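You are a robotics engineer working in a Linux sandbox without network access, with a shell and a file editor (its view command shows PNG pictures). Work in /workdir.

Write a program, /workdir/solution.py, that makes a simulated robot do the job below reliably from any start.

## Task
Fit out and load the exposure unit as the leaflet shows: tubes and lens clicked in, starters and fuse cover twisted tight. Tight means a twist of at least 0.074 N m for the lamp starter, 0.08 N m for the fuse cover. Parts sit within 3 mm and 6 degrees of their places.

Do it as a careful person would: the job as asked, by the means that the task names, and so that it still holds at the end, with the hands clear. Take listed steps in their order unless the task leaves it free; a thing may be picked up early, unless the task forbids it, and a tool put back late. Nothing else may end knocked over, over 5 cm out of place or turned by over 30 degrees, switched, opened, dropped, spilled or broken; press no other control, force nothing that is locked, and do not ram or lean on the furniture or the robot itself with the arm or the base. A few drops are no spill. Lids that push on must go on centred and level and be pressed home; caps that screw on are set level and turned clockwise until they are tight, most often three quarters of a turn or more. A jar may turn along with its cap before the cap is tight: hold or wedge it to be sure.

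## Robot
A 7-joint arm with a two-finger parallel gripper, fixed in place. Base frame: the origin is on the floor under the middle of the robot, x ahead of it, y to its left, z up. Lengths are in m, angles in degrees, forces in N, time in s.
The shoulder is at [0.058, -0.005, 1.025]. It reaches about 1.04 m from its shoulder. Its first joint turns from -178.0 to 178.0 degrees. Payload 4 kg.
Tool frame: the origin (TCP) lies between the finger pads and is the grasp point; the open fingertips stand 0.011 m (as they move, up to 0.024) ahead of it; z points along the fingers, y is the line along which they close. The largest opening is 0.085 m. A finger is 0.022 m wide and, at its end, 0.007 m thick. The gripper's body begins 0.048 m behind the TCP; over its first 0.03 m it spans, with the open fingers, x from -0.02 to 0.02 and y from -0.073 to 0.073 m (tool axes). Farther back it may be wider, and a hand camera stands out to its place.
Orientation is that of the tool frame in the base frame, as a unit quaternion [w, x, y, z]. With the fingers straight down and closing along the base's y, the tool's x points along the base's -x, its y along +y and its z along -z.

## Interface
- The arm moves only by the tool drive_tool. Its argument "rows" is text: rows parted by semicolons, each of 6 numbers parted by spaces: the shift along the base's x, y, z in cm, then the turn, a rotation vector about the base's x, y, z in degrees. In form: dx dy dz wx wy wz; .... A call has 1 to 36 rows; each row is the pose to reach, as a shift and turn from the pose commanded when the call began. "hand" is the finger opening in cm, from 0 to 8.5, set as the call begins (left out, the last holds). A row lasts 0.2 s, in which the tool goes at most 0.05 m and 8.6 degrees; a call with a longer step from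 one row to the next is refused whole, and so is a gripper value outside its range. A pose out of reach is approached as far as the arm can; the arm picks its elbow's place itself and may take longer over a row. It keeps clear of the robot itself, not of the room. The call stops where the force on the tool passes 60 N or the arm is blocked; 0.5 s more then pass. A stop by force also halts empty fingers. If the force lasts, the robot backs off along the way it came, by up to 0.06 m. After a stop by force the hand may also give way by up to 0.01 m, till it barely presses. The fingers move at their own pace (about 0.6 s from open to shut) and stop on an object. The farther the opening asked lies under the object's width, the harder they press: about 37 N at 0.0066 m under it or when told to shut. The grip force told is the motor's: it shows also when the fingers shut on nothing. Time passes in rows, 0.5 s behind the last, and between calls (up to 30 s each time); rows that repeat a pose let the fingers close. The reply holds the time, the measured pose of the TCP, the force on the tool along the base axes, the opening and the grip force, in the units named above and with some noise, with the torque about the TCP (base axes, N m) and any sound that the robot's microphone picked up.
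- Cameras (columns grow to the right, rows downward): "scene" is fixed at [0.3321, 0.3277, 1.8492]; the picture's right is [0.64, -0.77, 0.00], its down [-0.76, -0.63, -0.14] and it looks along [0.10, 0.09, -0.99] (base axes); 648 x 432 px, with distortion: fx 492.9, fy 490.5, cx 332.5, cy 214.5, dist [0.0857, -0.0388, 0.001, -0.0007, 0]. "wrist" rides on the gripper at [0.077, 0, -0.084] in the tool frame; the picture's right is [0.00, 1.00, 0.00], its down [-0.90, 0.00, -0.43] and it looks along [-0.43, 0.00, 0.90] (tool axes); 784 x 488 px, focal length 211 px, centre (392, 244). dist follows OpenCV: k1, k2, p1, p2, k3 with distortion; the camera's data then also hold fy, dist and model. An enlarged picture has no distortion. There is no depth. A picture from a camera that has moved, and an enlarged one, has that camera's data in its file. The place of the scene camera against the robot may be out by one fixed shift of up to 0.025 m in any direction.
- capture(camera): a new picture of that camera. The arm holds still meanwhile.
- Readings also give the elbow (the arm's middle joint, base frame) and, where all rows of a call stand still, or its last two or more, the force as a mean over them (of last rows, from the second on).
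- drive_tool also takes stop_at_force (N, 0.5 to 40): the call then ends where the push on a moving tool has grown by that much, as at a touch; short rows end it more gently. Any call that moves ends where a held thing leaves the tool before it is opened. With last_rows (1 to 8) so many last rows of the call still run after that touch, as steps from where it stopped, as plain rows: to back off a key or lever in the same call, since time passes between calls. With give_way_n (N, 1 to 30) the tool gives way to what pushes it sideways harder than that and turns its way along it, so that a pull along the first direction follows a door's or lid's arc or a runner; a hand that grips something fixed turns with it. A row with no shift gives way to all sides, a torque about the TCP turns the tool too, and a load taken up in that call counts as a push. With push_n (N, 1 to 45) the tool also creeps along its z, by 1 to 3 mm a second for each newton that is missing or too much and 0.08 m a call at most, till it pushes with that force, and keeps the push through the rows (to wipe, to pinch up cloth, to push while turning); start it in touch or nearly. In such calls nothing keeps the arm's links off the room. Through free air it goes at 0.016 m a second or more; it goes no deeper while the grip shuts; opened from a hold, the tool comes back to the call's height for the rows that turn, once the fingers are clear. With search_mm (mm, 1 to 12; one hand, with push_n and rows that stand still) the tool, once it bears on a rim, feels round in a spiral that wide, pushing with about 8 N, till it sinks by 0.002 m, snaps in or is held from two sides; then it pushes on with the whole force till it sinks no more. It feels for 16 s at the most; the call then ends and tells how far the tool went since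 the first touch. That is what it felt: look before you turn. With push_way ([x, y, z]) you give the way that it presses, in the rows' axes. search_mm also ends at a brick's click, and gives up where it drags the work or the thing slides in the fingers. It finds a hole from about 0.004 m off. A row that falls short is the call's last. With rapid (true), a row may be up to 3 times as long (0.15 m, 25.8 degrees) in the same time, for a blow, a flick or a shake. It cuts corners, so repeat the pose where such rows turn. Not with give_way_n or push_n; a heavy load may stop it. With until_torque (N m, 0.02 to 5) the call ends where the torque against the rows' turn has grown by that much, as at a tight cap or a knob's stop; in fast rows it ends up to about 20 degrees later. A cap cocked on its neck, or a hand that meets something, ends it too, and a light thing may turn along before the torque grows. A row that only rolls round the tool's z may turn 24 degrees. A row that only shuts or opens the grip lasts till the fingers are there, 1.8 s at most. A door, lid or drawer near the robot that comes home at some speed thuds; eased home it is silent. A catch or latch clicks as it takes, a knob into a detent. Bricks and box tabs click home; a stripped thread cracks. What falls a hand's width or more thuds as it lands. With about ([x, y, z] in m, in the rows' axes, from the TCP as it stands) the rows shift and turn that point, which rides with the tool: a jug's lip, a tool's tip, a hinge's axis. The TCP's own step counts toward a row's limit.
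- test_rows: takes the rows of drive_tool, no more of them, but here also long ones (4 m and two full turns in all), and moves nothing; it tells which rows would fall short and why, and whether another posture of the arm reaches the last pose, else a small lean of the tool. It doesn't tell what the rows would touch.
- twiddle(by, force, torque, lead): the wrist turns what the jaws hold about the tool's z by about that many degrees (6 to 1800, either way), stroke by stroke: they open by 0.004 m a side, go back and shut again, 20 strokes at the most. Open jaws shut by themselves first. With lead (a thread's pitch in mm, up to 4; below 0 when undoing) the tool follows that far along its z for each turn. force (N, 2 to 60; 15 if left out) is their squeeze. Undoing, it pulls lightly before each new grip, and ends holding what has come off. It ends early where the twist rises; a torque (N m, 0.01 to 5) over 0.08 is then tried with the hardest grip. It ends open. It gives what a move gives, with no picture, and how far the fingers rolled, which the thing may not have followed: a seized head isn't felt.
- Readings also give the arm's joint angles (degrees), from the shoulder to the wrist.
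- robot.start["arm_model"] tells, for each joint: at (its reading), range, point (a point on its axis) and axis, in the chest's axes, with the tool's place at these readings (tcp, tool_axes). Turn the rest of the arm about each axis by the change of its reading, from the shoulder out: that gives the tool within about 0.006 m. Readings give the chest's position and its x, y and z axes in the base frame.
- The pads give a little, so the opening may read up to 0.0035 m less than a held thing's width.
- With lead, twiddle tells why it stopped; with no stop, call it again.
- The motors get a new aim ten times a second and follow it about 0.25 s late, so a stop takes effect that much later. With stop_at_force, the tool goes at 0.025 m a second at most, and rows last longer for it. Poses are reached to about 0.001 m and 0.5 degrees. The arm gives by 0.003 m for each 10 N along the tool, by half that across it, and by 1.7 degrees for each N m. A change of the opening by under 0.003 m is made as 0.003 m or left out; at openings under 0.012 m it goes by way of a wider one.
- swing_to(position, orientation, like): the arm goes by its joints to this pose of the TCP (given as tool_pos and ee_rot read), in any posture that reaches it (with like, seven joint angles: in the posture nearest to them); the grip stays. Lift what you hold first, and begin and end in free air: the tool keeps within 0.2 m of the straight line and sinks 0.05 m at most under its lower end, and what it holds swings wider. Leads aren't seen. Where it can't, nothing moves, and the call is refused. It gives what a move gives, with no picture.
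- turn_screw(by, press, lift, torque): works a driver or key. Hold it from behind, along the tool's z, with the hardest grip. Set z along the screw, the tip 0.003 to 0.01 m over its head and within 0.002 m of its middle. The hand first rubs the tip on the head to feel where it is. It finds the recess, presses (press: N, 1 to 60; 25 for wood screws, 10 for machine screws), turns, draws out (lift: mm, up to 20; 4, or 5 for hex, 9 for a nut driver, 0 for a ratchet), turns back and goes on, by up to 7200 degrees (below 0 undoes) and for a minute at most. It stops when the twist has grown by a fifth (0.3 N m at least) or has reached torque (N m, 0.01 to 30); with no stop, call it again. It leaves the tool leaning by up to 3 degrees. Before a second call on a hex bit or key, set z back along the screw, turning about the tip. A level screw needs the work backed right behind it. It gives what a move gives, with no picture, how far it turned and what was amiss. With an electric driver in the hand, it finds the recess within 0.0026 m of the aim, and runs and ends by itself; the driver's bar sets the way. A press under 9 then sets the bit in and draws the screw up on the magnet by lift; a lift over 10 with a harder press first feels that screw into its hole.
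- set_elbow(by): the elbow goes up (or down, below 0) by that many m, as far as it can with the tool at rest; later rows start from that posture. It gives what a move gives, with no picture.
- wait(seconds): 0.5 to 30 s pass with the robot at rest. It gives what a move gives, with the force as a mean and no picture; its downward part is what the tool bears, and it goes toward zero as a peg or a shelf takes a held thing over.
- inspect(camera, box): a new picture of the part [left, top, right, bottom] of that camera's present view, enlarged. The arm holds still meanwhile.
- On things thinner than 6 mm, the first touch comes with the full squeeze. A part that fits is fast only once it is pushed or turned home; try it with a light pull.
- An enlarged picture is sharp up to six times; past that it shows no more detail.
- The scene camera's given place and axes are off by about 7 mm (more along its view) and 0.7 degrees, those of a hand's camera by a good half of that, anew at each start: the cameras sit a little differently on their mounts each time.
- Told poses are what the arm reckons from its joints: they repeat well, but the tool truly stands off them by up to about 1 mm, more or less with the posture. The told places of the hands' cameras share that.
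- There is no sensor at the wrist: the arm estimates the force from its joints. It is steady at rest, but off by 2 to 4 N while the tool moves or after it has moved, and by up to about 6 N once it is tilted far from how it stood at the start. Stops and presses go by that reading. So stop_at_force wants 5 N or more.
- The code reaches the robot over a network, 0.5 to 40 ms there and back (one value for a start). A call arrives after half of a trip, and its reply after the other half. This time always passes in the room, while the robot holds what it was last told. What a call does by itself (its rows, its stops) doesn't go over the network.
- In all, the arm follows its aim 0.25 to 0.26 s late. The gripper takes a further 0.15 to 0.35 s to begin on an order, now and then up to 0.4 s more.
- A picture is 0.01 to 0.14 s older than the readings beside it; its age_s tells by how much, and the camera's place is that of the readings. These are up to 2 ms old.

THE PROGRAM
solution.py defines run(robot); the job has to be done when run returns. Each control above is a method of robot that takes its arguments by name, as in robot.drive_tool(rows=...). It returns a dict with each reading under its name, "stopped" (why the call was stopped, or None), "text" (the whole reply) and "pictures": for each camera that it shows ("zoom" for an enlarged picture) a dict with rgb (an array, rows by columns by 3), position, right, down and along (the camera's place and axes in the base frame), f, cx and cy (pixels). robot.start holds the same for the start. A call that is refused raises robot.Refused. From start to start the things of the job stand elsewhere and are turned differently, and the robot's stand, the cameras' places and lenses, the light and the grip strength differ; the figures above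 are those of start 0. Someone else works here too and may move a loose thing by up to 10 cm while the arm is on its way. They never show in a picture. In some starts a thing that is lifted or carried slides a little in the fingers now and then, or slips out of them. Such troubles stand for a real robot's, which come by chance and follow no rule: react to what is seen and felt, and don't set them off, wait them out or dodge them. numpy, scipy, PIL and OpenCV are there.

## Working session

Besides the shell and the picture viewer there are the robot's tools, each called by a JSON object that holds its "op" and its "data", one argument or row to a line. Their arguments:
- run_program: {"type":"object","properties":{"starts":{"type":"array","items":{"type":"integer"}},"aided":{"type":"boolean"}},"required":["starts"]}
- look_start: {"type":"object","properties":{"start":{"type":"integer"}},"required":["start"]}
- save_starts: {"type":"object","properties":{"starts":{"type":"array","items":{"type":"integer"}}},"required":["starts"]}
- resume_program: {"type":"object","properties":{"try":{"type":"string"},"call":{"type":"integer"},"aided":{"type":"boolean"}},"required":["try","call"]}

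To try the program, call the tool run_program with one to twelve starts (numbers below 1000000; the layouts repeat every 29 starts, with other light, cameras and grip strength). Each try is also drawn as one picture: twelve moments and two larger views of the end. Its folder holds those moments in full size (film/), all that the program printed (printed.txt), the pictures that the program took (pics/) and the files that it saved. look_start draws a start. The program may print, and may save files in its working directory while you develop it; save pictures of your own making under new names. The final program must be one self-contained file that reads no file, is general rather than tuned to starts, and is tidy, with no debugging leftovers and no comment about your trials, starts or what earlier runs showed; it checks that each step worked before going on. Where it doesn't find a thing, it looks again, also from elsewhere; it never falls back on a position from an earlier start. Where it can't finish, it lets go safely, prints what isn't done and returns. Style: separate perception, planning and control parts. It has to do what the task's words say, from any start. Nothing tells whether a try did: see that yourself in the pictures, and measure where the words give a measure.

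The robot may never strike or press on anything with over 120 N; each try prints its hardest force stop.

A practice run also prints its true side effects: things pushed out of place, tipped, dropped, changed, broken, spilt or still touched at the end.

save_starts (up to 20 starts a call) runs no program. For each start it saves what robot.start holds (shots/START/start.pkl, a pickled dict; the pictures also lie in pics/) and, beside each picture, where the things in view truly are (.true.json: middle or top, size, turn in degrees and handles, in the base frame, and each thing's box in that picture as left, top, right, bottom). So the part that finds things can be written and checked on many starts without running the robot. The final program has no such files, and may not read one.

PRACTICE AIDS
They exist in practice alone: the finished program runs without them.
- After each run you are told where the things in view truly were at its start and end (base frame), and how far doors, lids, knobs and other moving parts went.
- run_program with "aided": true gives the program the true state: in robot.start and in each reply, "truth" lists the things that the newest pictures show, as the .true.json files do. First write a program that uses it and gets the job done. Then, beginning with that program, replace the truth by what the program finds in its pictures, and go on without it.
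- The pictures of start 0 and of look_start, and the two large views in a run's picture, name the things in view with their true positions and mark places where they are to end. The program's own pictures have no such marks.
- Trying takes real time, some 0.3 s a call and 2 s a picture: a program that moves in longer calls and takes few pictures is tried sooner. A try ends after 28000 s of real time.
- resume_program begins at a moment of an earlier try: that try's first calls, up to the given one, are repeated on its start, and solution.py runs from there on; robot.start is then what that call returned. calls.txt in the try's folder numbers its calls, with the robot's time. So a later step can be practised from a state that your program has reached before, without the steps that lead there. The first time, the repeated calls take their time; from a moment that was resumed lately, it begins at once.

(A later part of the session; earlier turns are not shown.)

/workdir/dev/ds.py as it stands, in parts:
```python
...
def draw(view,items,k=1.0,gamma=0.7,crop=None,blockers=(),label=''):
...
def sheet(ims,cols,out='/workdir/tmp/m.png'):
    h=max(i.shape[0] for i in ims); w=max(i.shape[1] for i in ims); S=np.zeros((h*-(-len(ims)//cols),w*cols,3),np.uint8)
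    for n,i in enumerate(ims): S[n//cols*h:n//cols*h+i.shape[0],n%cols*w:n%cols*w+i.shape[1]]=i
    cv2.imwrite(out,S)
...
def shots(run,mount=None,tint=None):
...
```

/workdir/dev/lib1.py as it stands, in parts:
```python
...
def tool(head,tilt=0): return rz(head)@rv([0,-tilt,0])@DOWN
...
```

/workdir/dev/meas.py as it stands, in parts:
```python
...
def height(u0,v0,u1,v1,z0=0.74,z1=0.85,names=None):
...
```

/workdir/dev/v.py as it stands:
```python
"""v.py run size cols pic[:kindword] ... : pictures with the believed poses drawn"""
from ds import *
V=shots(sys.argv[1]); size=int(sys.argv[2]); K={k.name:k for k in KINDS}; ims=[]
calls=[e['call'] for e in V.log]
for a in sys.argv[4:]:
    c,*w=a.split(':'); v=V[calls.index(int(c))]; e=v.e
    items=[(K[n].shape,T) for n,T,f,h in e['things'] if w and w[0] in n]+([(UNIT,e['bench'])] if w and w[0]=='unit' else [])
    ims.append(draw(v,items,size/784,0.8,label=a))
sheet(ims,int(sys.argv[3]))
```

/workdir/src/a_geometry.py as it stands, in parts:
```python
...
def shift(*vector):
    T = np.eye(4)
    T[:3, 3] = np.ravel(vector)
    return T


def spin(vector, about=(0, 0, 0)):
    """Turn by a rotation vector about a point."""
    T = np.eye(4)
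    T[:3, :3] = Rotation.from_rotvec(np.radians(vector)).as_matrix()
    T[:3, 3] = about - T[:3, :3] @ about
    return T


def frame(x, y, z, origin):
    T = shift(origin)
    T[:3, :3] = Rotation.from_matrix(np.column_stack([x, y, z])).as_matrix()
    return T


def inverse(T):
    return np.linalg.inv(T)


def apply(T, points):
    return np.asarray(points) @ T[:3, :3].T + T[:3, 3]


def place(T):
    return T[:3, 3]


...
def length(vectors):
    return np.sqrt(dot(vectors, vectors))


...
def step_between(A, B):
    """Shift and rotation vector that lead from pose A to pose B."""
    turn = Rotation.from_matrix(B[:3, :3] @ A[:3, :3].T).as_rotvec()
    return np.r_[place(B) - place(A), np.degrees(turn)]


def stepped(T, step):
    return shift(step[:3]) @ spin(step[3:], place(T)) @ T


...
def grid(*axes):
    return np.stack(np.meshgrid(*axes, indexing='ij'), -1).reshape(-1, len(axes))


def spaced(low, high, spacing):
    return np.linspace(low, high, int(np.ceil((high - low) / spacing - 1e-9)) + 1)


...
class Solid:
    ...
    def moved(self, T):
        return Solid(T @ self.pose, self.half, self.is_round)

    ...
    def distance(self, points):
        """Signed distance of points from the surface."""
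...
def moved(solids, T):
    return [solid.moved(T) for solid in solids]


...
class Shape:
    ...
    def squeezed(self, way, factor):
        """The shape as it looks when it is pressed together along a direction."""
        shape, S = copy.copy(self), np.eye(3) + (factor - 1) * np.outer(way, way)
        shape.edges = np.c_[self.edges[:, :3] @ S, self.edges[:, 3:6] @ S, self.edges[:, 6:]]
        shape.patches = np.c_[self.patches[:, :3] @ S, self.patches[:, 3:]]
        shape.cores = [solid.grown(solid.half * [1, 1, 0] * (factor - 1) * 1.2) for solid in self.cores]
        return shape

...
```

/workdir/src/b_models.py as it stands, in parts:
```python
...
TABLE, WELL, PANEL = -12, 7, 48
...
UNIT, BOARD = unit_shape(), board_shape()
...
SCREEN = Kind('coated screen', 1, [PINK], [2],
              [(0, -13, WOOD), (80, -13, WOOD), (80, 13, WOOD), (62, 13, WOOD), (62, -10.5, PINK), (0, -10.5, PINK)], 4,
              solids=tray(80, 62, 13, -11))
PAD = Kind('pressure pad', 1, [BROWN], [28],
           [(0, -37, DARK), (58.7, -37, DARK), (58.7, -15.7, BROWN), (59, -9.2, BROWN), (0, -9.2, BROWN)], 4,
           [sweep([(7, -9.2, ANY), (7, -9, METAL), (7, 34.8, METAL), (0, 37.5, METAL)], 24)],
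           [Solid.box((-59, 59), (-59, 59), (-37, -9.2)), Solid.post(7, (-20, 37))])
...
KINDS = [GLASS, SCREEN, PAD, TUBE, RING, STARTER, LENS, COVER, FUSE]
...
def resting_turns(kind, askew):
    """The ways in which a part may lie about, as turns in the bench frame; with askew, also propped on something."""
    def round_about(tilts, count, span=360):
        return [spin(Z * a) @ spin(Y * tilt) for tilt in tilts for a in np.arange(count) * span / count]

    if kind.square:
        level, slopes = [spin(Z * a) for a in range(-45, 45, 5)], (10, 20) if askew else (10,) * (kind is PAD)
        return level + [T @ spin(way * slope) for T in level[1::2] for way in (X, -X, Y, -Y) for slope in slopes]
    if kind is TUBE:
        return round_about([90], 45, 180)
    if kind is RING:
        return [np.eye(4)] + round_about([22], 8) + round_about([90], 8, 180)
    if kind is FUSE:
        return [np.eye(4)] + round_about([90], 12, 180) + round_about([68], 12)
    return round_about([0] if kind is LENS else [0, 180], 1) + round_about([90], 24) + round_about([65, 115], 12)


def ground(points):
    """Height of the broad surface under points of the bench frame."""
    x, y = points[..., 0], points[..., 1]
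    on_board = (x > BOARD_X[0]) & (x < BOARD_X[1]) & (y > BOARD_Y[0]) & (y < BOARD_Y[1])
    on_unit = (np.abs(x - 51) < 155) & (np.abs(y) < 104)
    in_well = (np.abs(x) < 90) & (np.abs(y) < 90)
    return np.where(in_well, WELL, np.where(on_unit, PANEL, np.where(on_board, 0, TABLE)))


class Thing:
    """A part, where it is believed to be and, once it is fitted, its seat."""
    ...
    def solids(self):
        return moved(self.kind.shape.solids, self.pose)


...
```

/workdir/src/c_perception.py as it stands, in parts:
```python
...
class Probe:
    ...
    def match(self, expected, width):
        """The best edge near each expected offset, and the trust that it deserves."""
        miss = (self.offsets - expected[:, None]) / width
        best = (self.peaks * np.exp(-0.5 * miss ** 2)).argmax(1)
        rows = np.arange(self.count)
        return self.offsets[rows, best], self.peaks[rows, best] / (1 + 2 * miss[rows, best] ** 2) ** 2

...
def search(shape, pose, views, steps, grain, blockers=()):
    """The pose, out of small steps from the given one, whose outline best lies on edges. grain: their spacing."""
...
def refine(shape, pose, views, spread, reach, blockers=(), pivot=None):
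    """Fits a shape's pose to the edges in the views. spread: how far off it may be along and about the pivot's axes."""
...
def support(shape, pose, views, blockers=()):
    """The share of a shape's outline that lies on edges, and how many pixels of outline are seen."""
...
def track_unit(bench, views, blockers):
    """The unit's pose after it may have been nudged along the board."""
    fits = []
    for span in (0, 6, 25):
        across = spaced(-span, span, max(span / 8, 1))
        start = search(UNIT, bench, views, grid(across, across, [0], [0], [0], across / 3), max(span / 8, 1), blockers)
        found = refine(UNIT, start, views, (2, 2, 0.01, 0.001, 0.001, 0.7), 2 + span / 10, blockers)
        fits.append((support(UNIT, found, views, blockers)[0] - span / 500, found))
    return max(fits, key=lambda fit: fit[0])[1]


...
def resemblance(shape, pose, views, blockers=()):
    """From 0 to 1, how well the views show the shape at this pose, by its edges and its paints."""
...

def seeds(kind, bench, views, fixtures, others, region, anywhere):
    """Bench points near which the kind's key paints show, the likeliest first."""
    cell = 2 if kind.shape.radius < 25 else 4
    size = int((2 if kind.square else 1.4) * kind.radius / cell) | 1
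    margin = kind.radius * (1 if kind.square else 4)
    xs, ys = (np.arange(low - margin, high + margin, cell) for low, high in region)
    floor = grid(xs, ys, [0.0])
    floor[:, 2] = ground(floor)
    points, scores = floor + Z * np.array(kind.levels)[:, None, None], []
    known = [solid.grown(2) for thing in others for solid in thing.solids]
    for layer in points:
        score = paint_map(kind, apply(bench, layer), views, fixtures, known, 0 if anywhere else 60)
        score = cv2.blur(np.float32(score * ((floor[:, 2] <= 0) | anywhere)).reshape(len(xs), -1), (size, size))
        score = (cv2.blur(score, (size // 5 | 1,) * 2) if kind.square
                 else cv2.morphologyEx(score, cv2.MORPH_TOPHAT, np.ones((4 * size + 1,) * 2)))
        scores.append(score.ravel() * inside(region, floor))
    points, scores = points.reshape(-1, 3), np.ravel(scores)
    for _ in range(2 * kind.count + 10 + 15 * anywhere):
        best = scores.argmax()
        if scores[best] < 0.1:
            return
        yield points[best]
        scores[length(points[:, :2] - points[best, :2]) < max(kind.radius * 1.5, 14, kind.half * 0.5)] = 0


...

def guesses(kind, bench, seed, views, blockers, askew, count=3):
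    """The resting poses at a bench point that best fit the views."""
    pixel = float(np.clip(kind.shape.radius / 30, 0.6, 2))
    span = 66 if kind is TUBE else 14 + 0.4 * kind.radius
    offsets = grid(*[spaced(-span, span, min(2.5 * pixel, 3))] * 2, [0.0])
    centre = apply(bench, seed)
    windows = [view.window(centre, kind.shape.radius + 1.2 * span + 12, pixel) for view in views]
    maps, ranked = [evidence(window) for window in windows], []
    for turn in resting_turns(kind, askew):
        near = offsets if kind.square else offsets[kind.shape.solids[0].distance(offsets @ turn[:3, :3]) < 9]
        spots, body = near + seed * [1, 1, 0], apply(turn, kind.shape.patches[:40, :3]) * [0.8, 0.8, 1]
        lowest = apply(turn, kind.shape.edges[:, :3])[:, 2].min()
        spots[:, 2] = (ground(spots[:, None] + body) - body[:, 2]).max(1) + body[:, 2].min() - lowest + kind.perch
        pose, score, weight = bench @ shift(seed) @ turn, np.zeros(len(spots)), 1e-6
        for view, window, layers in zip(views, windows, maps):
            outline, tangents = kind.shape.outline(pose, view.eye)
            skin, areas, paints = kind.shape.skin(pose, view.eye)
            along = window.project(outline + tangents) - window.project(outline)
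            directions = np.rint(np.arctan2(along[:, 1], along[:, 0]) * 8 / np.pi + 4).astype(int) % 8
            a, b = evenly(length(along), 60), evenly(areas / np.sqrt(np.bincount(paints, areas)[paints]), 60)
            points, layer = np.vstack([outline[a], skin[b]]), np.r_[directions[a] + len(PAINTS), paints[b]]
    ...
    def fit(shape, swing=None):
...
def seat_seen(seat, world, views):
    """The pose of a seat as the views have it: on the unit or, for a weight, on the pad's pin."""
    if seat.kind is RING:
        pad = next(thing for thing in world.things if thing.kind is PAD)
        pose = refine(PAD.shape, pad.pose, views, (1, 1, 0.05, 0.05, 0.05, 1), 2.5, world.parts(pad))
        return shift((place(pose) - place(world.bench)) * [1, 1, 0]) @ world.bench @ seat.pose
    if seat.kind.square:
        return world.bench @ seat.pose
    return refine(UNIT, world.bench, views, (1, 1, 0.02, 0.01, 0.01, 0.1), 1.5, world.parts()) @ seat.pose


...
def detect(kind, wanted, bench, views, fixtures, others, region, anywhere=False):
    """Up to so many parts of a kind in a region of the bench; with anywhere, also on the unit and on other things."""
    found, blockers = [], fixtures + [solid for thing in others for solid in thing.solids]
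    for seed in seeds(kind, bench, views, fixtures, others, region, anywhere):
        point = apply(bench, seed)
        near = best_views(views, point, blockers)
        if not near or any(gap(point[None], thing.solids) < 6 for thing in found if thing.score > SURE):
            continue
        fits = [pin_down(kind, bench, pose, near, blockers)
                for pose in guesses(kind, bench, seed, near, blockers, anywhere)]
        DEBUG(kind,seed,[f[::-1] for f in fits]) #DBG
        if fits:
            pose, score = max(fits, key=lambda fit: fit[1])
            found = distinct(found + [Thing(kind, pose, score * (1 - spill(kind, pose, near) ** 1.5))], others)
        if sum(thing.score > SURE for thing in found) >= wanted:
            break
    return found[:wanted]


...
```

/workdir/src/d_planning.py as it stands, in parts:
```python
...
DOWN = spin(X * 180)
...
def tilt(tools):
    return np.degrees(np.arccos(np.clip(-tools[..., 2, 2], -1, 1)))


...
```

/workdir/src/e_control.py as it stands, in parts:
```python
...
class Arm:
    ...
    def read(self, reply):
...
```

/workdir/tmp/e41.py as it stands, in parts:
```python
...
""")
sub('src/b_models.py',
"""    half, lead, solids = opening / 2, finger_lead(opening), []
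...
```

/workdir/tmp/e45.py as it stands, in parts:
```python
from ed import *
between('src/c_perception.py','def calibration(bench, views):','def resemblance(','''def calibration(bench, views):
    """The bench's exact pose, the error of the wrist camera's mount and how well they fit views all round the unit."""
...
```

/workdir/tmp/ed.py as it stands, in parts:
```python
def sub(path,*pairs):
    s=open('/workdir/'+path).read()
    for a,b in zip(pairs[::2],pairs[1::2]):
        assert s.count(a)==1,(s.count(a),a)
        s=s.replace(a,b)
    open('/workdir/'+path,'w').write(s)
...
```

```bash
cd /workdir; grep -hE "in hand.*<pad" runs/0{28,30,31}*/log.txt | sed -E 's/ +/ /g' | awk '{print}' | cut -c1-110 | awk 'NR<=90'; grep -E "stack <(pad|screen)" runs/0{28,30,31}*/log.txt | sed -E 's/ +/ /g' | awk '$NF>0.7' | cut -c1-150
```

```text
* [77] in hand [ 0.1 -0.04 0.03 0. 0.01 -0.37] 0.76 <pad [ 0.7 0.5 153.6] ax 0.2/0.4 s1.00 >
* [78] in hand [ 0.06 -0.05 0.03 0. 0. -0.17] 0.78 <pad [ 1.1 0.3 128.3] ax 0.1/-0.1 s1.00 >
* [56] in hand [-0.55 -0.19 -0.73 0. -0.01 -0.16] 0.75 <pad [ 0.4 -0.9 154.2] ax 0.4/-0.1 s1.00 >
* [57] in hand [-0.11 0.04 -0.03 -0. -0.01 0.06] 0.72 <pad [ 0.5 -0.3 127.6] ax 0.4/-0.2 s1.00 >
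* [60] in hand [-0.19 0.04 -0.03 -0. -0.01 0.31] 0.71 <pad [ -0.5 -0.6 153.4] ax 0.3/-0.2 s1.00 >
* [61] in hand [-0.09 -0.01 -0.07 0. -0. -0.04] 0.67 <pad [ -0.2 -0.2 128. ] ax 0.4/0.2 s1.00 >
* [60] in hand [-0.03 -0.05 0. 0. -0.01 0.21] 0.72 <pad [ 0.2 -0.5 152.8] ax 0.3/0.3 s1.00 >
* [60] in hand [ 0.12 0.02 0.03 -0. 0.01 0.13] 0.67 <pad [ 0.5 -0.3 128.1] ax 0.3/0.2 s1.00 >
* [55] in hand [-0.29 -0.01 -0.06 0. -0.03 -0.31] 0.84 <pad [ -0.4 -0.2 152.7] ax 0.2/-0.1 s1.00 >
* [55] in hand [-0.08 -0.01 -0.01 0. -0.01 0.13] 0.77 <pad [ -0.2 0. 127.8] ax 0.2/-0.2 s1.00 >
* [53] in hand [ 0.06 -0.14 0.04 0. 0.01 0.19] 0.77 <pad [ -0.3 -0.4 153. ] ax 0.0/-0.2 s1.00 >
* [54] in hand [-0.43 0.06 1.17 0. 0. -0.58] 0.75 <pad [ -0.2 -0.4 126.8] ax 0.4/0.6 s1.00 >
* [49] in hand [-0.1 0.04 0.04 0. -0.01 -0.17] 0.94 <pad [ -0.6 -0.2 153.1] ax 0.4/-0.1 s1.00 >
* [50] in hand [ 0.08 0.06 0.03 -0. 0. 0.18] 0.83 <pad [ -0.7 0.1 128.2] ax 0.2/-0.2 s1.00 >
* [51] in hand [-0.09 -0.02 -0.02 0. -0.01 -4. ] 0.53 <pad [ -0.3 -1. 153. ] ax 0.4/3.9 s1.00 >
* [52] in hand [-0.56 0.38 2.67 -0. -0.01 0.54] 0.65 <pad [ -0.6 -0.8 125.9] ax 0.3/-0.4 s1.00 >
* [53] in hand [ 0.14 -0.02 0.04 0. 0.01 -0.09] 0.77 <pad [ 0.6 0.1 152.8] ax 0.3/0.2 s1.00 >
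* [54] in hand [ 0.11 0.03 0.06 -0. 0.01 0.49] 0.70 <pad [ 0.9 -0.4 127.9] ax 0.4/-0.3 s1.00 >
* [54] in hand [-0.06 0.61 -0.19 -0. -0. -0.3 ] 0.75 <pad [ 0.6 -1.1 153.3] ax 0.2/0.0 s1.00 >
* [55] in hand [-0.4 -0.81 0.23 0. 0.01 -0.37] 0.61 <pad [ -0.9 -0.6 128. ] ax 0.3/0.4 s1.00 >
* [53] in hand [ 0.71 -0.31 -1.5 0. 0. 0.02] 0.74 <pad [ -1.6 0. 154.6] ax 0.3/0.4 s1.00 >
* [54] in hand [ 0.04 0.02 0.03 -0. -0. -0.06] 0.77 <pad [ -0.5 -0.5 128.2] ax 0.3/0.4 s1.00 >
* [64] in hand [-0.15 -0.06 0.04 0. -0.02 -0.71] 0.69 <pad [ -0.5 0.2 152.9] ax 0.4/0.3 s1.00 >
* [65] in hand [-0.01 -0.06 0.09 0. -0.01 0.2 ] 0.73 <pad [ -0.3 0.5 128.6] ax 0.4/-0.5 s1.00 >
* [49] in hand [-0.26 0.05 -0.03 -0. -0.03 0.29] 0.76 <pad [ -0.4 -0.3 153.3] ax 0.2/-0.3 s1.00 >
* [49] in hand [-0. 0.11 -0.05 -0. -0. 0.06] 0.81 <pad [ -0.3 -0.3 128.4] ax 0.3/0.1 s1.00 >
* [56] in hand [ 0.17 0.01 0.05 -0. 0.01 -0.7 ] 0.77 <pad [ 0.1 -0.8 153. ] ax 0.4/0.4 s1.00 >
* [56] in hand [-0.01 -0.54 0.34 0. -0.01 0.18] 0.67 <pad [ -0.4 -0.1 128.1] ax 0.2/-0.6 s1.00 >
* [65] in hand [ 0.14 -0.04 0.1 0. 0. -0.19] 0.73 <pad [ -0.4 -0.4 153.6] ax 0.3/0.1 s1.00 >
* [66] in hand [ 0.11 0.28 1.29 -0. -0. 0.08] 0.66 <pad [ -0.3 -0.3 127.4] ax 0.4/-0.0 s1.00 >
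* [67] in hand [-4.34 0.37 -2.46 0.02 -7.64 0.23] 0.63 <pad [ 363.9 -100. 78.6] ax 7.2/-0.4 s1.00 >
* [68] in hand [-0.16 0. -0.02 -0. -0.01 -0.02] 0.66 <pad [ 367.6 -100.2 75.4] ax 0.4/0.1 s1.00 >
* [68] in hand [ 0.01 -0.02 -0. -0. -0. 0.1 ] 0.68 <pad [ 368.3 -100.1 50.6] ax 0.5/0.0 s1.00 >
* [72] in hand [-0.34 0.27 7.95 -0. -0. 0.07] 0.70 <pad [ -0.8 -0.2 144.8] ax 0.2/0.1 s1.00 >
* [73] in hand [-0.15 -0.09 0.01 0. -0.02 -0.04] 0.74 <pad [ 0.2 -0.6 153. ] ax 0.1/0.0 s1.00 >
* [74] in hand [-0.04 -0.05 -0.03 0. -0.01 -0.04] 0.69 <pad [ 0.2 -0.1 128.6] ax 0.1/0.1 s1.00 >
* [63] in hand [-0.67 -0.04 0.51 0. -0.01 -0.13] 0.70 <pad [ -0.5 -0.2 152.6] ax 0.2/0.3 s1.00 >
* [63] in hand [ 0.19 -0.08 0.06 0. 0.01 -0.13] 0.78 <pad [ -0.3 -0.3 127.9] ax 0.2/0.3 s1.00 >
* [54] in hand [ 0.31 0.04 0.09 -0. 0.03 -0.27] 0.65 <pad [ -0.3 -0.1 153.2] ax 0.2/-0.1 s1.00 >
* [55] in hand [ 0.17 0.01 0.02 -0. 0.02 -0.17] 0.81 <pad [ -0.2 0.3 127.7] ax 0.2/0.1 s1.00 >
* [57] in hand [-0.64 0.05 -0.3 -0. -0.01 -0.11] 0.77 <pad [ -0.6 -1.3 153.2] ax 0.0/0.1 s1.00 >
* [57] in hand [-0.04 0.06 0.02 -0. -0.01 0.1 ] 0.80 <pad [ -0.5 -0.9 128.4] ax 0.1/-0.0 s1.00 >
* [53] in hand [ 0.46 0.34 0.64 -0. -0. 0.24] 0.87 <pad [ -0.3 0.6 153.3] ax 0.3/0.2 s1.00 >
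* [53] in hand [-0.01 0.06 -0.04 -0. 0. -0.01] 0.79 <pad [ -0.8 -0.3 127.9] ax 0.3/0.2 s1.00 >
* [56] in hand [-0.16 0.07 -0.03 0. -0.01 -4.79] 0.65 <pad [ 0.1 -1.2 153.5] ax 0.9/4.8 s1.00 >
* [57] in hand [-0.22 -0.07 2.15 0. 0. 0.5 ] 0.71 <pad [ -0.2 -0.3 126.1] ax 0.3/-0.2 s1.00 >
* [67] in hand [-0.22 -0.09 -0.06 0. -0.02 -0.25] 0.76 <pad [ -0.4 -0.9 152.5] ax 0.3/0.5 s1.00 >
* [67] in hand [-0.09 -0.04 -0.01 0. -0. 0.26] 0.74 <pad [ -0.5 -0.7 127.7] ax 0.3/-0.3 s1.00 >
* [69] in hand [ 0.7 0.24 2.23 -0. -0. 2.14] 0.48 <pad [ -0. -0. 151.1] ax 0.5/-2.1 s1.00 >
* [70] in hand [ 1.03 -0.03 3. 0.19 -7.64 2.85] 0.56 <pad [ 0.8 -0.2 125.3] ax 7.9/-2.8 s1.00 >
* [71] in hand [ 0.26 -0.43 2.17 0. -0.01 -0.13] 0.67 <pad [ -0.3 0.6 150.9] ax 0.4/0.3 s1.00 >
* [71] in hand [-0.17 -0.01 -0.02 -0. -0.02 -0.33] 0.66 <pad [ -0.9 0.1 127.5] ax 0.4/0.6 s1.00 >
* [73] in hand [-0. 0.05 -0.01 -0. -0. -0.07] 0.66 <pad [ -0.2 -0. 152.7] ax 0.0/0.3 s1.00 >
* [74] in hand [-0.11 -0.02 0.01 0. -0.01 -0.09] 0.57 <pad [ -0.9 0.5 127.3] ax 0.1/0.0 s1.00 >
* [76] in hand [ 0.1 0.12 1.24 -0.11 -3.81 -3.23] 0.57 <pad [367.7 -56.5 74.3] ax 4.0/3.1 s1.00 >
* [76] in hand [ 1.18 -0.12 -3.12 0.03 -3.82 0.77] 0.59 <pad [368.6 -56.3 53.7] ax 3.7/-0.8 s1.00 >
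* [77] in hand [-0.01 -0. -0.01 0. -0. -0.24] 0.67 <pad [367.5 -56. 75.7] ax 0.2/-0.1 s1.00 >
* [78] in hand [-0.05 0.01 -0.01 0. -0.01 0. ] 0.68 <pad [367.5 -56.7 50.5] ax 0.3/-0.1 s1.00 >
* [67] in hand [ 0.15 0.01 0.01 -0. 0.01 0.22] 0.78 <pad [ 0.6 0.4 152.2] ax 0.1/-0.1 s1.00 >
* [68] in hand [-0.02 -0.03 -0.03 -0. 0. -0.11] 0.72 <pad [ 0.9 -0.1 127.3] ax 0.3/-0.0 s1.00 >
* [75] in hand [ 0.05 -0.03 -0.02 0. 0. -0.36] 0.72 <pad [ 0.7 0.1 153.2] ax 0.0/0.2 s1.00 >
* [76] in hand [ 0.01 0.02 -0.01 -0. -0.01 0.09] 0.58 <pad [ 0.2 0.2 128.4] ax 0.0/-0.4 s1.00 >
* [69] in hand [-0. 0.08 -0.03 -0. -0.01 -0.23] 0.79 <pad [ 0.6 0.1 152.9] ax 0.4/0.0 s1.00 >
* [70] in hand [ 0.19 -0.01 2.42 -0. -0.01 -2.1 ] 0.64 <pad [ 1.1 0.6 126. ] ax 0.4/2.1 s1.00 >
* [70] in hand [-0.18 -0.05 0.03 0. -0.02 0.35] 0.67 <pad [ -0.5 -0.5 153.3] ax 0.5/-0.4 s1.00 >
* [70] in hand [-0.04 -0.04 0.03 0. -0.01 -0.05] 0.72 <pad [ -0.3 0.2 128.3] ax 0.1/0.2 s1.00 >
* [68] in hand [-0.02 0.38 0.64 -0. 0. 0.18] 0.70 <pad [ -0.3 -0.7 152.1] ax 0.3/0.0 s1.00 >
* [69] in hand [-0.02 0.07 -0.05 -0. -0. 0.04] 0.64 <pad [ -0. -0.8 128.3] ax 0.2/-0.0 s1.00 >
* [67] in hand [-0.09 0.1 0.01 -0. -0.01 0.47] 0.74 <pad [ 0. -0.5 152.8] ax 0.3/-0.4 s1.00 >
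* [68] in hand [-0.08 0.12 -0.01 -0. -0.01 0.05] 0.73 <pad [ -0. -0.3 127.6] ax 0.5/0.2 s1.00 >
* [78] in hand [-0.06 -0.07 0.06 0. -0.02 -0.5 ] 0.74 <pad [ 0.3 0.7 153.1] ax 0.2/0.5 s1.00 >
* [79] in hand [-0.07 -0.05 0.01 0. -0.02 0.17] 0.76 <pad [ -0.2 0.9 128.4] ax 0.0/-0.1 s1.00 >
runs/028_start117/log.txt:* [59] stack <screen [-0.5 1.4 64. ] ax 0.1/-0.1 s0.89 > 0.73
runs/028_start119/log.txt:* [58] stack <screen [ 0.7 1.5 64.1] ax 0.2/-0.4 s0.85 > 0.76
runs/028_start128/log.txt:* [48] stack <screen [ 1.7 -0.2 64.3] ax 0.1/-0.2 s0.88 > 0.82
runs/030_start126/log.txt:* [59] stack <pad [ 1.3 -0.7 91.4] ax 0.2/-0.7 s0.93 > 0.72
runs/030_start127/log.txt:* [66] stack <screen [-2.3 -0.8 64.5] ax 0.1/0.2 s0.84 > 1.15
runs/030_start127/log.txt:* [69] stack <screen [ 2.5 -0.3 64.2] ax 0.1/0.0 s0.94 > 1.21
runs/031_start137/log.txt:* [72] stack <screen [-1.6 -0.6 64.1] ax 0.4/-0.1 s0.71 > 0.81
runs/031_start137/log.txt:* [72] stack <pad [-2.8 -0.9 91.4] ax 0.0/0.1 s0.82 > 1.41
runs/031_start137/log.txt:* [75] stack <screen [-3.4 -0.4 64.1] ax 0.4/-0.2 s0.94 > 1.63
```

```bash
cd /workdir/dev; cat > u10.py <<'E'
from ds import *
K={k.name:k for k in KINDS}; ims=[]
for run,cs in (('031_start137',(593,568,539)),):
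    V=shots(run); calls=[e['call'] for e in V.log]
    for c in cs:
        v=V[calls.index(c)]; e=v.e
        pose=[T for n,T,f,h in e['things'] if h][0]; tool=e['tool']
        bl=moved(UNIT.solids,e['bench'])+[s for n,T,f,h in e['things'] if not h for s in moved(K[n].shape.solids,T)]
        best=[]
        for yaw in (-3,0,3):
          for dz in (0,2,4):
            p0=shift(-dz*Z)@pose@spin(Z*yaw)
            for f in spaced(0.78,0.9,0.02):
                sh=PAD.shape.squeezed(tool[:3,1]@p0[:3,:3],f)
                p=refine(sh,p0,[v],(0.3,0.3,1,0.02,0.02,2),2.5,bl,tool@shift(15*Z))
                best.append((support(sh,p,[v],bl)[0],resemblance(sh,p,[v],bl),f,p,sh))
        best.sort(key=lambda b:-b[0])
        for b in best[:4]: print(c,np.array(b[:3]),step_between(pose,b[3]),e['opening'])
        ims.append(draw(v,[(best[0][4],best[0][3])],1.6,0.6,label=str(c))[:700,200:1060])
sheet(ims,2)
E
OMP_NUM_THREADS=1 python u10.py
```

```text
593 [0.6  0.6  0.84] [ 0.17  1.22 -4.95  0.01 -0.01  2.74] 11.6
593 [0.6  0.6  0.82] [ 0.09  0.83 -2.4   0.01 -0.01  2.65] 11.6
593 [0.59 0.59 0.82] [ 0.07  0.79 -2.17  0.01 -0.01  2.63] 11.6
593 [0.59 0.59 0.84] [ 0.15  1.2  -4.81  0.01 -0.01  2.71] 11.6
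568 [0.69 0.69 0.88] [-0.24 -0.   -0.23  0.    0.   -0.04] 11.6
568 [0.69 0.69 0.88] [-0.31  0.07 -0.19  0.    0.   -0.16] 11.6
568 [0.69 0.69 0.88] [-0.31  0.08 -0.24  0.    0.   -0.14] 11.6
568 [0.68 0.68 0.88] [-0.24 -0.02 -0.18  0.    0.   -0.04] 11.6
539 [0.68 0.68 0.84] [-0.04  0.12 -4.58  0.02  0.01 -2.41] 11.6
539 [0.68 0.68 0.84] [-0.01  0.11 -4.45  0.02  0.01 -2.43] 11.6
539 [0.68 0.68 0.82] [-0.15 -0.19 -1.91  0.02  0.01 -2.45] 11.6
539 [0.67 0.67 0.82] [-0.04 -0.24 -1.56  0.02  0.01 -2.45] 11.6
```

View /workdir/tmp/m.png

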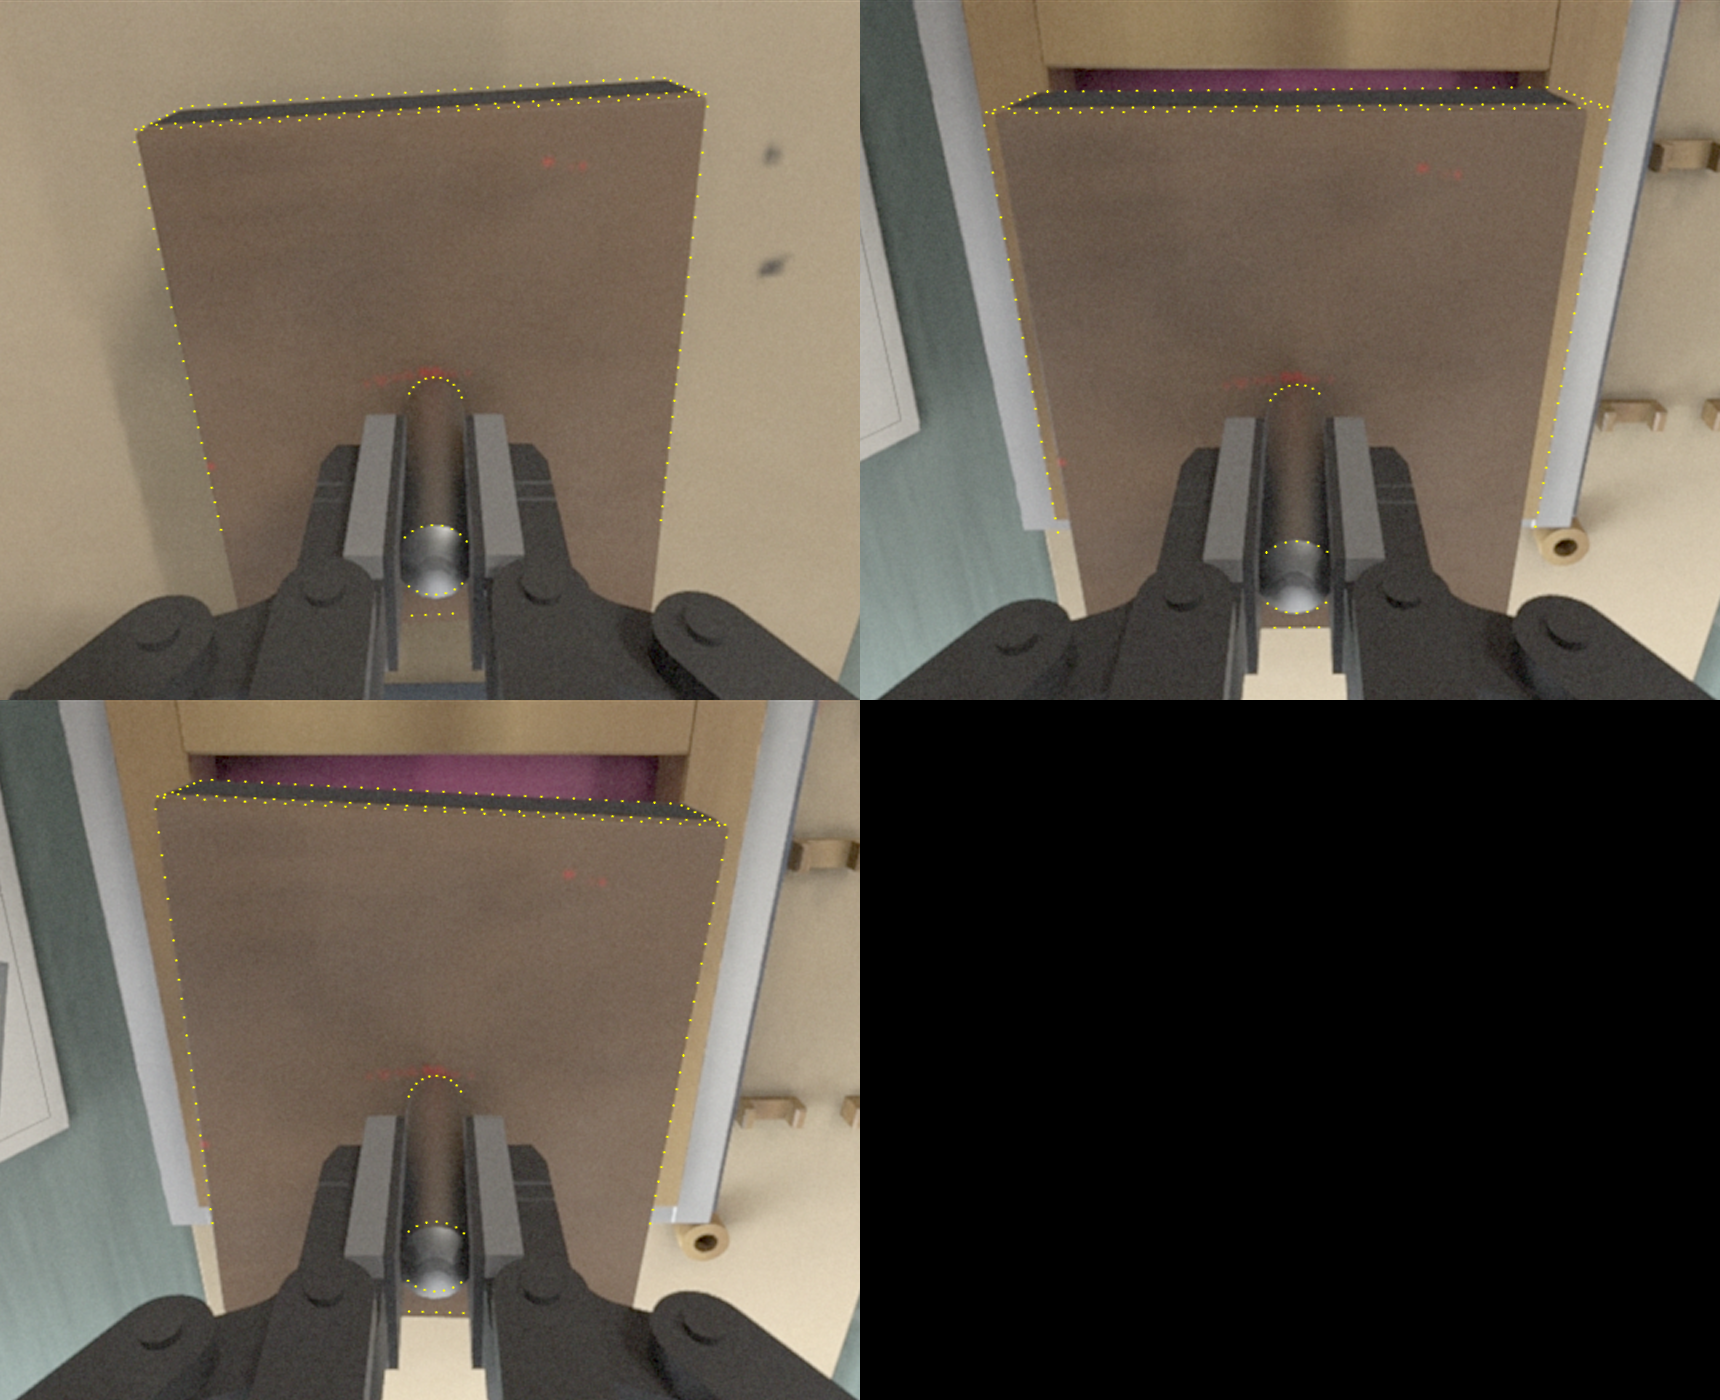

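```bash
cd /workdir/tmp; cat ed.py; cat > e47.py <<'E'
from ed import *
sub('b_models.py','''def ground(points):
    """Height of the broad surface under points of the bench frame."""
''','''def ground(points, piled=()):
    """Height of the broad surface under points of the bench frame. piled: level solids that lie on the unit."""
''')
sub('b_models.py','''    return np.where(in_well, WELL, np.where(on_unit, PANEL, np.where(on_board, 0, TABLE)))
''','''    height = np.where(in_well, WELL, np.where(on_unit, PANEL, np.where(on_board, 0.0, TABLE)))
    for solid in piled:
        is_over = solid.distance(points[on_unit] * [1, 1, 0] + Z * solid.pose[2, 3]) < 0
        height[on_unit] = np.maximum(height[on_unit], is_over * (solid.pose[2, 3] + solid.half[2]))
    return height
''')
sub('b_models.py','''slopes = [spin(Z * a) for a in range(-45, 45, 5)], (10, 20) if askew else (10,) * (kind is PAD)''',
 '''slopes = [spin(Z * a) for a in range(-45, 45, 5)], (5, 11, 20) if askew else (10,) * (kind is PAD)''')
sub('c_perception.py','''        found = refine(UNIT, start, views, (2, 2, 0.01, 0.001, 0.001, 0.7), 2 + span / 10, blockers)
        fits.append((support(UNIT, found, views, blockers)[0] - span / 500, found))
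    return max(fits, key=lambda fit: fit[0])[1]
''','''        found = refine(UNIT, start, views, (2, 2, 0.7, 0.1, 0.1, 0.7), 2 + span / 10, blockers)
        fits.append((support(UNIT, found, views, blockers)[0] - 0.08 * (span > 0), found))
    return stepped(bench, step_between(bench, max(fits, key=lambda fit: fit[0])[1]) * [1, 1, 0, 0, 0, 1])
''')
E
python e47.py; cd ../dev; cat > u11.py <<'E'
"""unit tracking old/new on far in-hand views, against the calibrated bench"""
from ds import *
import re
K={k.name:k for k in KINDS}
def track(bench, views, blockers, sp, pen):
    fits = []
    for span in (0, 6, 25):
        across = spaced(-span, span, max(span / 8, 1))
        start = search(UNIT, bench, views, grid(across, across, [0], [0], [0], across / 3), max(span / 8, 1), blockers)
        found = refine(UNIT, start, views, sp, 2 + span / 10, blockers)
        fits.append((support(UNIT, found, views, blockers)[0] - pen(span), found))
    return max(fits, key=lambda fit: fit[0])[1]
R=[];S=[]
for d in sorted(glob.glob('/workdir/runs/03[01]_start*'))[int(sys.argv[1])::2]:
    if '135' in d: continue
    V=shots(os.path.basename(d)); calls=[e['call'] for e in V.log]; lines=open(d+'/log.txt').read().split('\n')
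    b0=None; c=None
    for i,l in enumerate(lines):
        m=re.match(r' +#(\d+) pic',l)
        if m: c=int(m[1])
        if '141' in d and c and c>480: break
        if re.match(r'\* \[\d+\] unit \[',l):
            k=calls.index(c); v=V[k]; e=v.e
            if b0 is None: b0=e['bench']
            parts=[s for n,T,f,h in e['things'] for s in moved(K[n].shape.solids,T)]
            r=[step_between(b0,track(b0,[v],parts,*a)) for a in (((2,2,.01,.001,.001,.7),lambda s:s/500),((2,2,.7,.1,.1,.7),lambda s:.08*(s>0)),((1,1,.4,.05,.05,.3),lambda s:.08*(s>0)))]
            # error at the stub
            at=lambda st:(apply(stepped(b0,st),[150,0,48])-apply(b0,[150,0,48]))
            R.append([tilt(e['tool'])]+[length(at(x)[:2]) for x in r])
            v2=V[k+1]
            if any(h for n,T,f,h in v2.e['things']):
                parts=[s for n,T,f,h in v2.e['things'] for s in moved(K[n].shape.solids,T)]
                held=[T for n,T,f,h in v2.e['things'] if h][0]; P=apply(inverse(b0),place(held))*[1,1,0]+[0,0,48]
                S.append([tilt(v2.e['tool'])]+[length((apply(refine(UNIT,b0,[v2],sp,1.5,parts),P)-apply(b0,P))[:2]) for sp in ((1,1,.02,.01,.01,.1),(1,1,.5,.05,.05,.1),(.5,.5,.5,.05,.05,.1))])
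            if max(R[-1][1:])>1.6 or max(S[-1][1:])>1.5: print(os.path.basename(d),c,np.array(R[-1]),np.array(S[-1]))
for A in (np.array(R),np.array(S)):
    for sel in (A[:,0]<25,A[:,0]>=25): print(sel.sum(),np.sqrt((A[sel,1:]**2).mean(0)),A[sel,1:].max(0))
E
export OMP_NUM_THREADS=1 OPENBLAS_NUM_THREADS=1; python u11.py 0 > ../tmp/o0 2>&1 & sleep 3; python u11.py 1 > ../tmp/o1 2>&1; wait; cat ../tmp/o0 ../tmp/o1
```

```text
def sub(path,*pairs):
    s=open('/workdir/'+path).read()
    for a,b in zip(pairs[::2],pairs[1::2]):
        assert s.count(a)==1,(s.count(a),a)
        s=s.replace(a,b)
    open('/workdir/'+path,'w').write(s)
def between(path,a,b,new):
    """replace from the start of a up to (not including) b; b=None: to the end"""
    s=open('/workdir/'+path).read(); assert s.count(a)==1,(s.count(a),a); i=s.index(a); j=len(s) if b is None else s.index(b,i+1)
    open('/workdir/'+path,'w').write(s[:i]+new+s[j:])
030_start120 84 [14.86  0.23  0.48  0.47] [14.85  0.87  1.97  0.22]
030_start134 126 [7.45 0.7  0.25 0.28] [7.46 1.59 0.69 0.5 ]
030_start145 56 [22.58  0.45  0.23  0.26] [22.58  1.61  1.03  0.43]
031_start136 83 [14.87  0.42  0.71  0.65] [14.72  1.65  0.55  0.21]
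031_start138 137 [7.62 0.61 0.62 0.62] [7.65 1.55 1.42 0.75]
115 [0.52 0.49 0.49] [1.34 1.17 1.17]
6 [0.5  0.47 0.47] [0.72 0.61 0.62]
115 [0.7  0.62 0.5 ] [1.65 1.97 1.22]
6 [0.53 0.46 0.44] [0.91 0.47 0.48]
030_start123 56 [15.21  0.12  0.14  0.14] [15.57  1.67  0.83  0.41]
031_start139 484 [60.1   2.22  0.94  0.87] [60.05  0.87  0.64  0.63]
031_start141 470 [59.77  5.31  0.66  0.65] [59.84  1.29  0.62  0.46]
031_start164 442 [45.17  1.53  1.16  1.17] [45.19  2.19  1.12  1.12]
101 [0.47 0.47 0.46] [1.27 1.22 1.21]
10 [1.91 0.58 0.57] [5.31 1.16 1.17]
100 [0.64 0.52 0.4 ] [1.67 1.49 0.95]
11 [0.9  0.58 0.56] [2.19 1.12 1.12]Traceback (most recent call last):
  File "/workdir/tmp/e47.py", line 2, in <module>
    sub('b_models.py','''def ground(points):
    ~~~^^^^^^^^^^^^^^^^^^^^^^^^^^^^^^^^^^^^^
        """Height of the broad surface under points of the bench frame."""
        ^^^^^^^^^^^^^^^^^^^^^^^^^^^^^^^^^^^^^^^^^^^^^^^^^^^^^^^^^^^^^^^^^^
    ''','''def ground(points, piled=()):
    ^^^^^^^^^^^^^^^^^^^^^^^^^^^^^^^^^^^^
        """Height of the broad surface under points of the bench frame. piled: level solids that lie on the unit."""
        ^^^^^^^^^^^^^^^^^^^^^^^^^^^^^^^^^^^^^^^^^^^^^^^^^^^^^^^^^^^^^^^^^^^^^^^^^^^^^^^^^^^^^^^^^^^^^^^^^^^^^^^^^^^^
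    ''')
    ^^^^
  File "/workdir/tmp/ed.py", line 2, in sub
    s=open('/workdir/'+path).read()
      ~~~~^^^^^^^^^^^^^^^^^^
FileNotFoundError: [Errno 2] No such file or directory: '/workdir/b_models.py'
```

```bash
cd /workdir/tmp; sed -i "s#sub('#sub('src/#" e47.py; cat >> e47.py <<'E'
sub('src/c_perception.py','''refine(UNIT, world.bench, views, (1, 1, 0.02, 0.01, 0.01, 0.1), 1.5, world.parts()) @ seat.pose''',
'''refine(UNIT, world.bench, views, (0.5, 0.5, 0.5, 0.05, 0.05, 0.1), 1.5, world.parts()) @ seat.pose''')
sub('src/c_perception.py',
'''def seeds(kind, bench, views, fixtures, others, region, anywhere):''','''def seeds(kind, bench, views, fixtures, others, region, anywhere, piled):''',
'''    floor[:, 2] = ground(floor)''','''    floor[:, 2] = ground(floor, piled)''',
'''def guesses(kind, bench, seed, views, blockers, askew, count=3):''','''def guesses(kind, bench, seed, views, blockers, askew, piled, count=3):''',
'''(ground(spots[:, None] + body) - body[:, 2]).max(1) + body[:, 2].min() - lowest + kind.perch''',
'''(ground(spots[:, None] + body, piled) - body[:, 2]).max(1) + body[:, 2].min() - lowest + kind.perch''',
'''    for seed in seeds(kind, bench, views, fixtures, others, region, anywhere):''',
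'''    piled = [solid.moved(inverse(bench)) for thing in others if thing.seat and thing.kind.square
             for solid in thing.solids]
    for seed in seeds(kind, bench, views, fixtures, others, region, anywhere, piled):''',
'''guesses(kind, bench, seed, near, blockers, anywhere)]''','''guesses(kind, bench, seed, near, blockers, anywhere, piled)]''')
E
python e47.py; cd ../dev; cat > u12.py <<'E'
from ds import *
K={k.name:k for k in KINDS}
V=shots('031_start137'); calls=[e['call'] for e in V.log]
def DEBUG(kind,seed,r): print('   ',seed,[(round(s,2),place(inverse(b)@p).round(1).tolist(),round(tilt(p@DOWN),1)) for s,p in r])
for lo,hi in ((620,627),(628,633),(634,641),(642,665)):
    views=[V[k] for k,c in enumerate(calls) if lo<=c<=hi]; e=views[-1].e; b=e['bench']
    others=[]
    for n,T,f,h in e['things']:
        t=Thing(K[n],T); t.seat=f; others.append(t)
    t0=time.time()
    f=detect(SCREEN,1,b,views,moved(UNIT.solids+BOARD.solids[:2],b),others,((-170,170),(-170,135)),True)
    print(lo,len(views),[(t.score,place(inverse(b)@t.pose),(inverse(b)@t.pose)[:3,2]) for t in f],time.time()-t0)
E
export OMP_NUM_THREADS=1 OPENBLAS_NUM_THREADS=1; python u12.py
```

```text
620 4 [] 1.886650800704956
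628 3 [(np.float64(0.8962456563032197), array([-9.76,  1.74, 71.11]), array([ 0.09, -0.  ,  1.  ]))] 1.8632514476776123
634 4 [] 1.7905752658843994
642 12 [] 1.779658317565918
```

```bash
cd /workdir/dev; sed -i 's/^for lo,hi/import ds; ds.DEBUG=DEBUG\nfor lo,hi/' u12.py; export OMP_NUM_THREADS=1 OPENBLAS_NUM_THREADS=1; python u12.py; python v.py 031_start137 640 3 621:top 623:top 625:top 627:top 629:top 631:top
```

```text
    [-10.     2.    53.13] [(np.float64(0.48), [-5.5, -2.5, 64.1], np.float64(0.0)), (np.float64(0.48), [-14.5, -2.5, 79.2], np.float64(11.0)), (np.float64(0.48), [-17.4, 6.5, 71.1], np.float64(5.0))]
    [-10.     2.    53.13] [(np.float64(0.54), [-7.7, -0.7, 64.1], np.float64(4.1)), (np.float64(0.45), [-11.4, -0.1, 72.1], np.float64(5.7)), (np.float64(0.29), [-16.4, 6.1, 66.6], np.float64(7.7))]
620 4 [] 1.8825747966766357
    [-14.     6.    53.13] [(np.float64(0.52), [-6.6, 1.5, 64.1], np.float64(0.0)), (np.float64(0.5), [-6.6, 1.5, 79.2], np.float64(11.0)), (np.float64(0.5), [-6.6, 1.5, 71.1], np.float64(5.0))]
    [-14.     6.    53.13] [(np.float64(0.89), [-9.8, 1.7, 71.1], np.float64(5.2)), (np.float64(0.9), [-9.8, 1.7, 71.1], np.float64(5.3)), (np.float64(0.9), [-9.8, 1.7, 71.1], np.float64(5.3))]
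628 3 [(np.float64(0.8962456563032197), array([-9.76,  1.74, 71.11]), array([ 0.09, -0.  ,  1.  ]))] 1.8590137958526611
    [-14.     2.    53.13] [(np.float64(0.49), [-15.5, 9.4, 71.1], np.float64(5.0)), (np.float64(0.48), [-3.6, 6.5, 71.1], np.float64(5.0)), (np.float64(0.48), [-15.5, 3.5, 79.2], np.float64(11.0))]
    [-14.     2.    53.13] [(np.float64(0.33), [-13.3, 7.3, 76.4], np.float64(4.8)), (np.float64(0.27), [-1.7, 6.7, 70.9], np.float64(9.1)), (np.float64(0.39), [-14.0, 3.2, 79.9], np.float64(6.7))]
634 4 [] 1.8805687427520752
    [-14.     2.    53.13] [(np.float64(0.45), [-15.5, 9.4, 71.1], np.float64(5.0)), (np.float64(0.44), [-3.6, -2.5, 71.1], np.float64(5.0)), (np.float64(0.42), [-12.5, 0.5, 79.2], np.float64(11.0))]
    [-14.     2.    53.13] [(np.float64(0.35), [-13.5, 8.0, 72.1], np.float64(1.2)), (np.float64(0.26), [-4.2, -1.0, 70.0], np.float64(10.6)), (np.float64(0.43), [-10.0, 2.9, 75.0], np.float64(9.4))]
642 12 [] 1.9060473442077637
```

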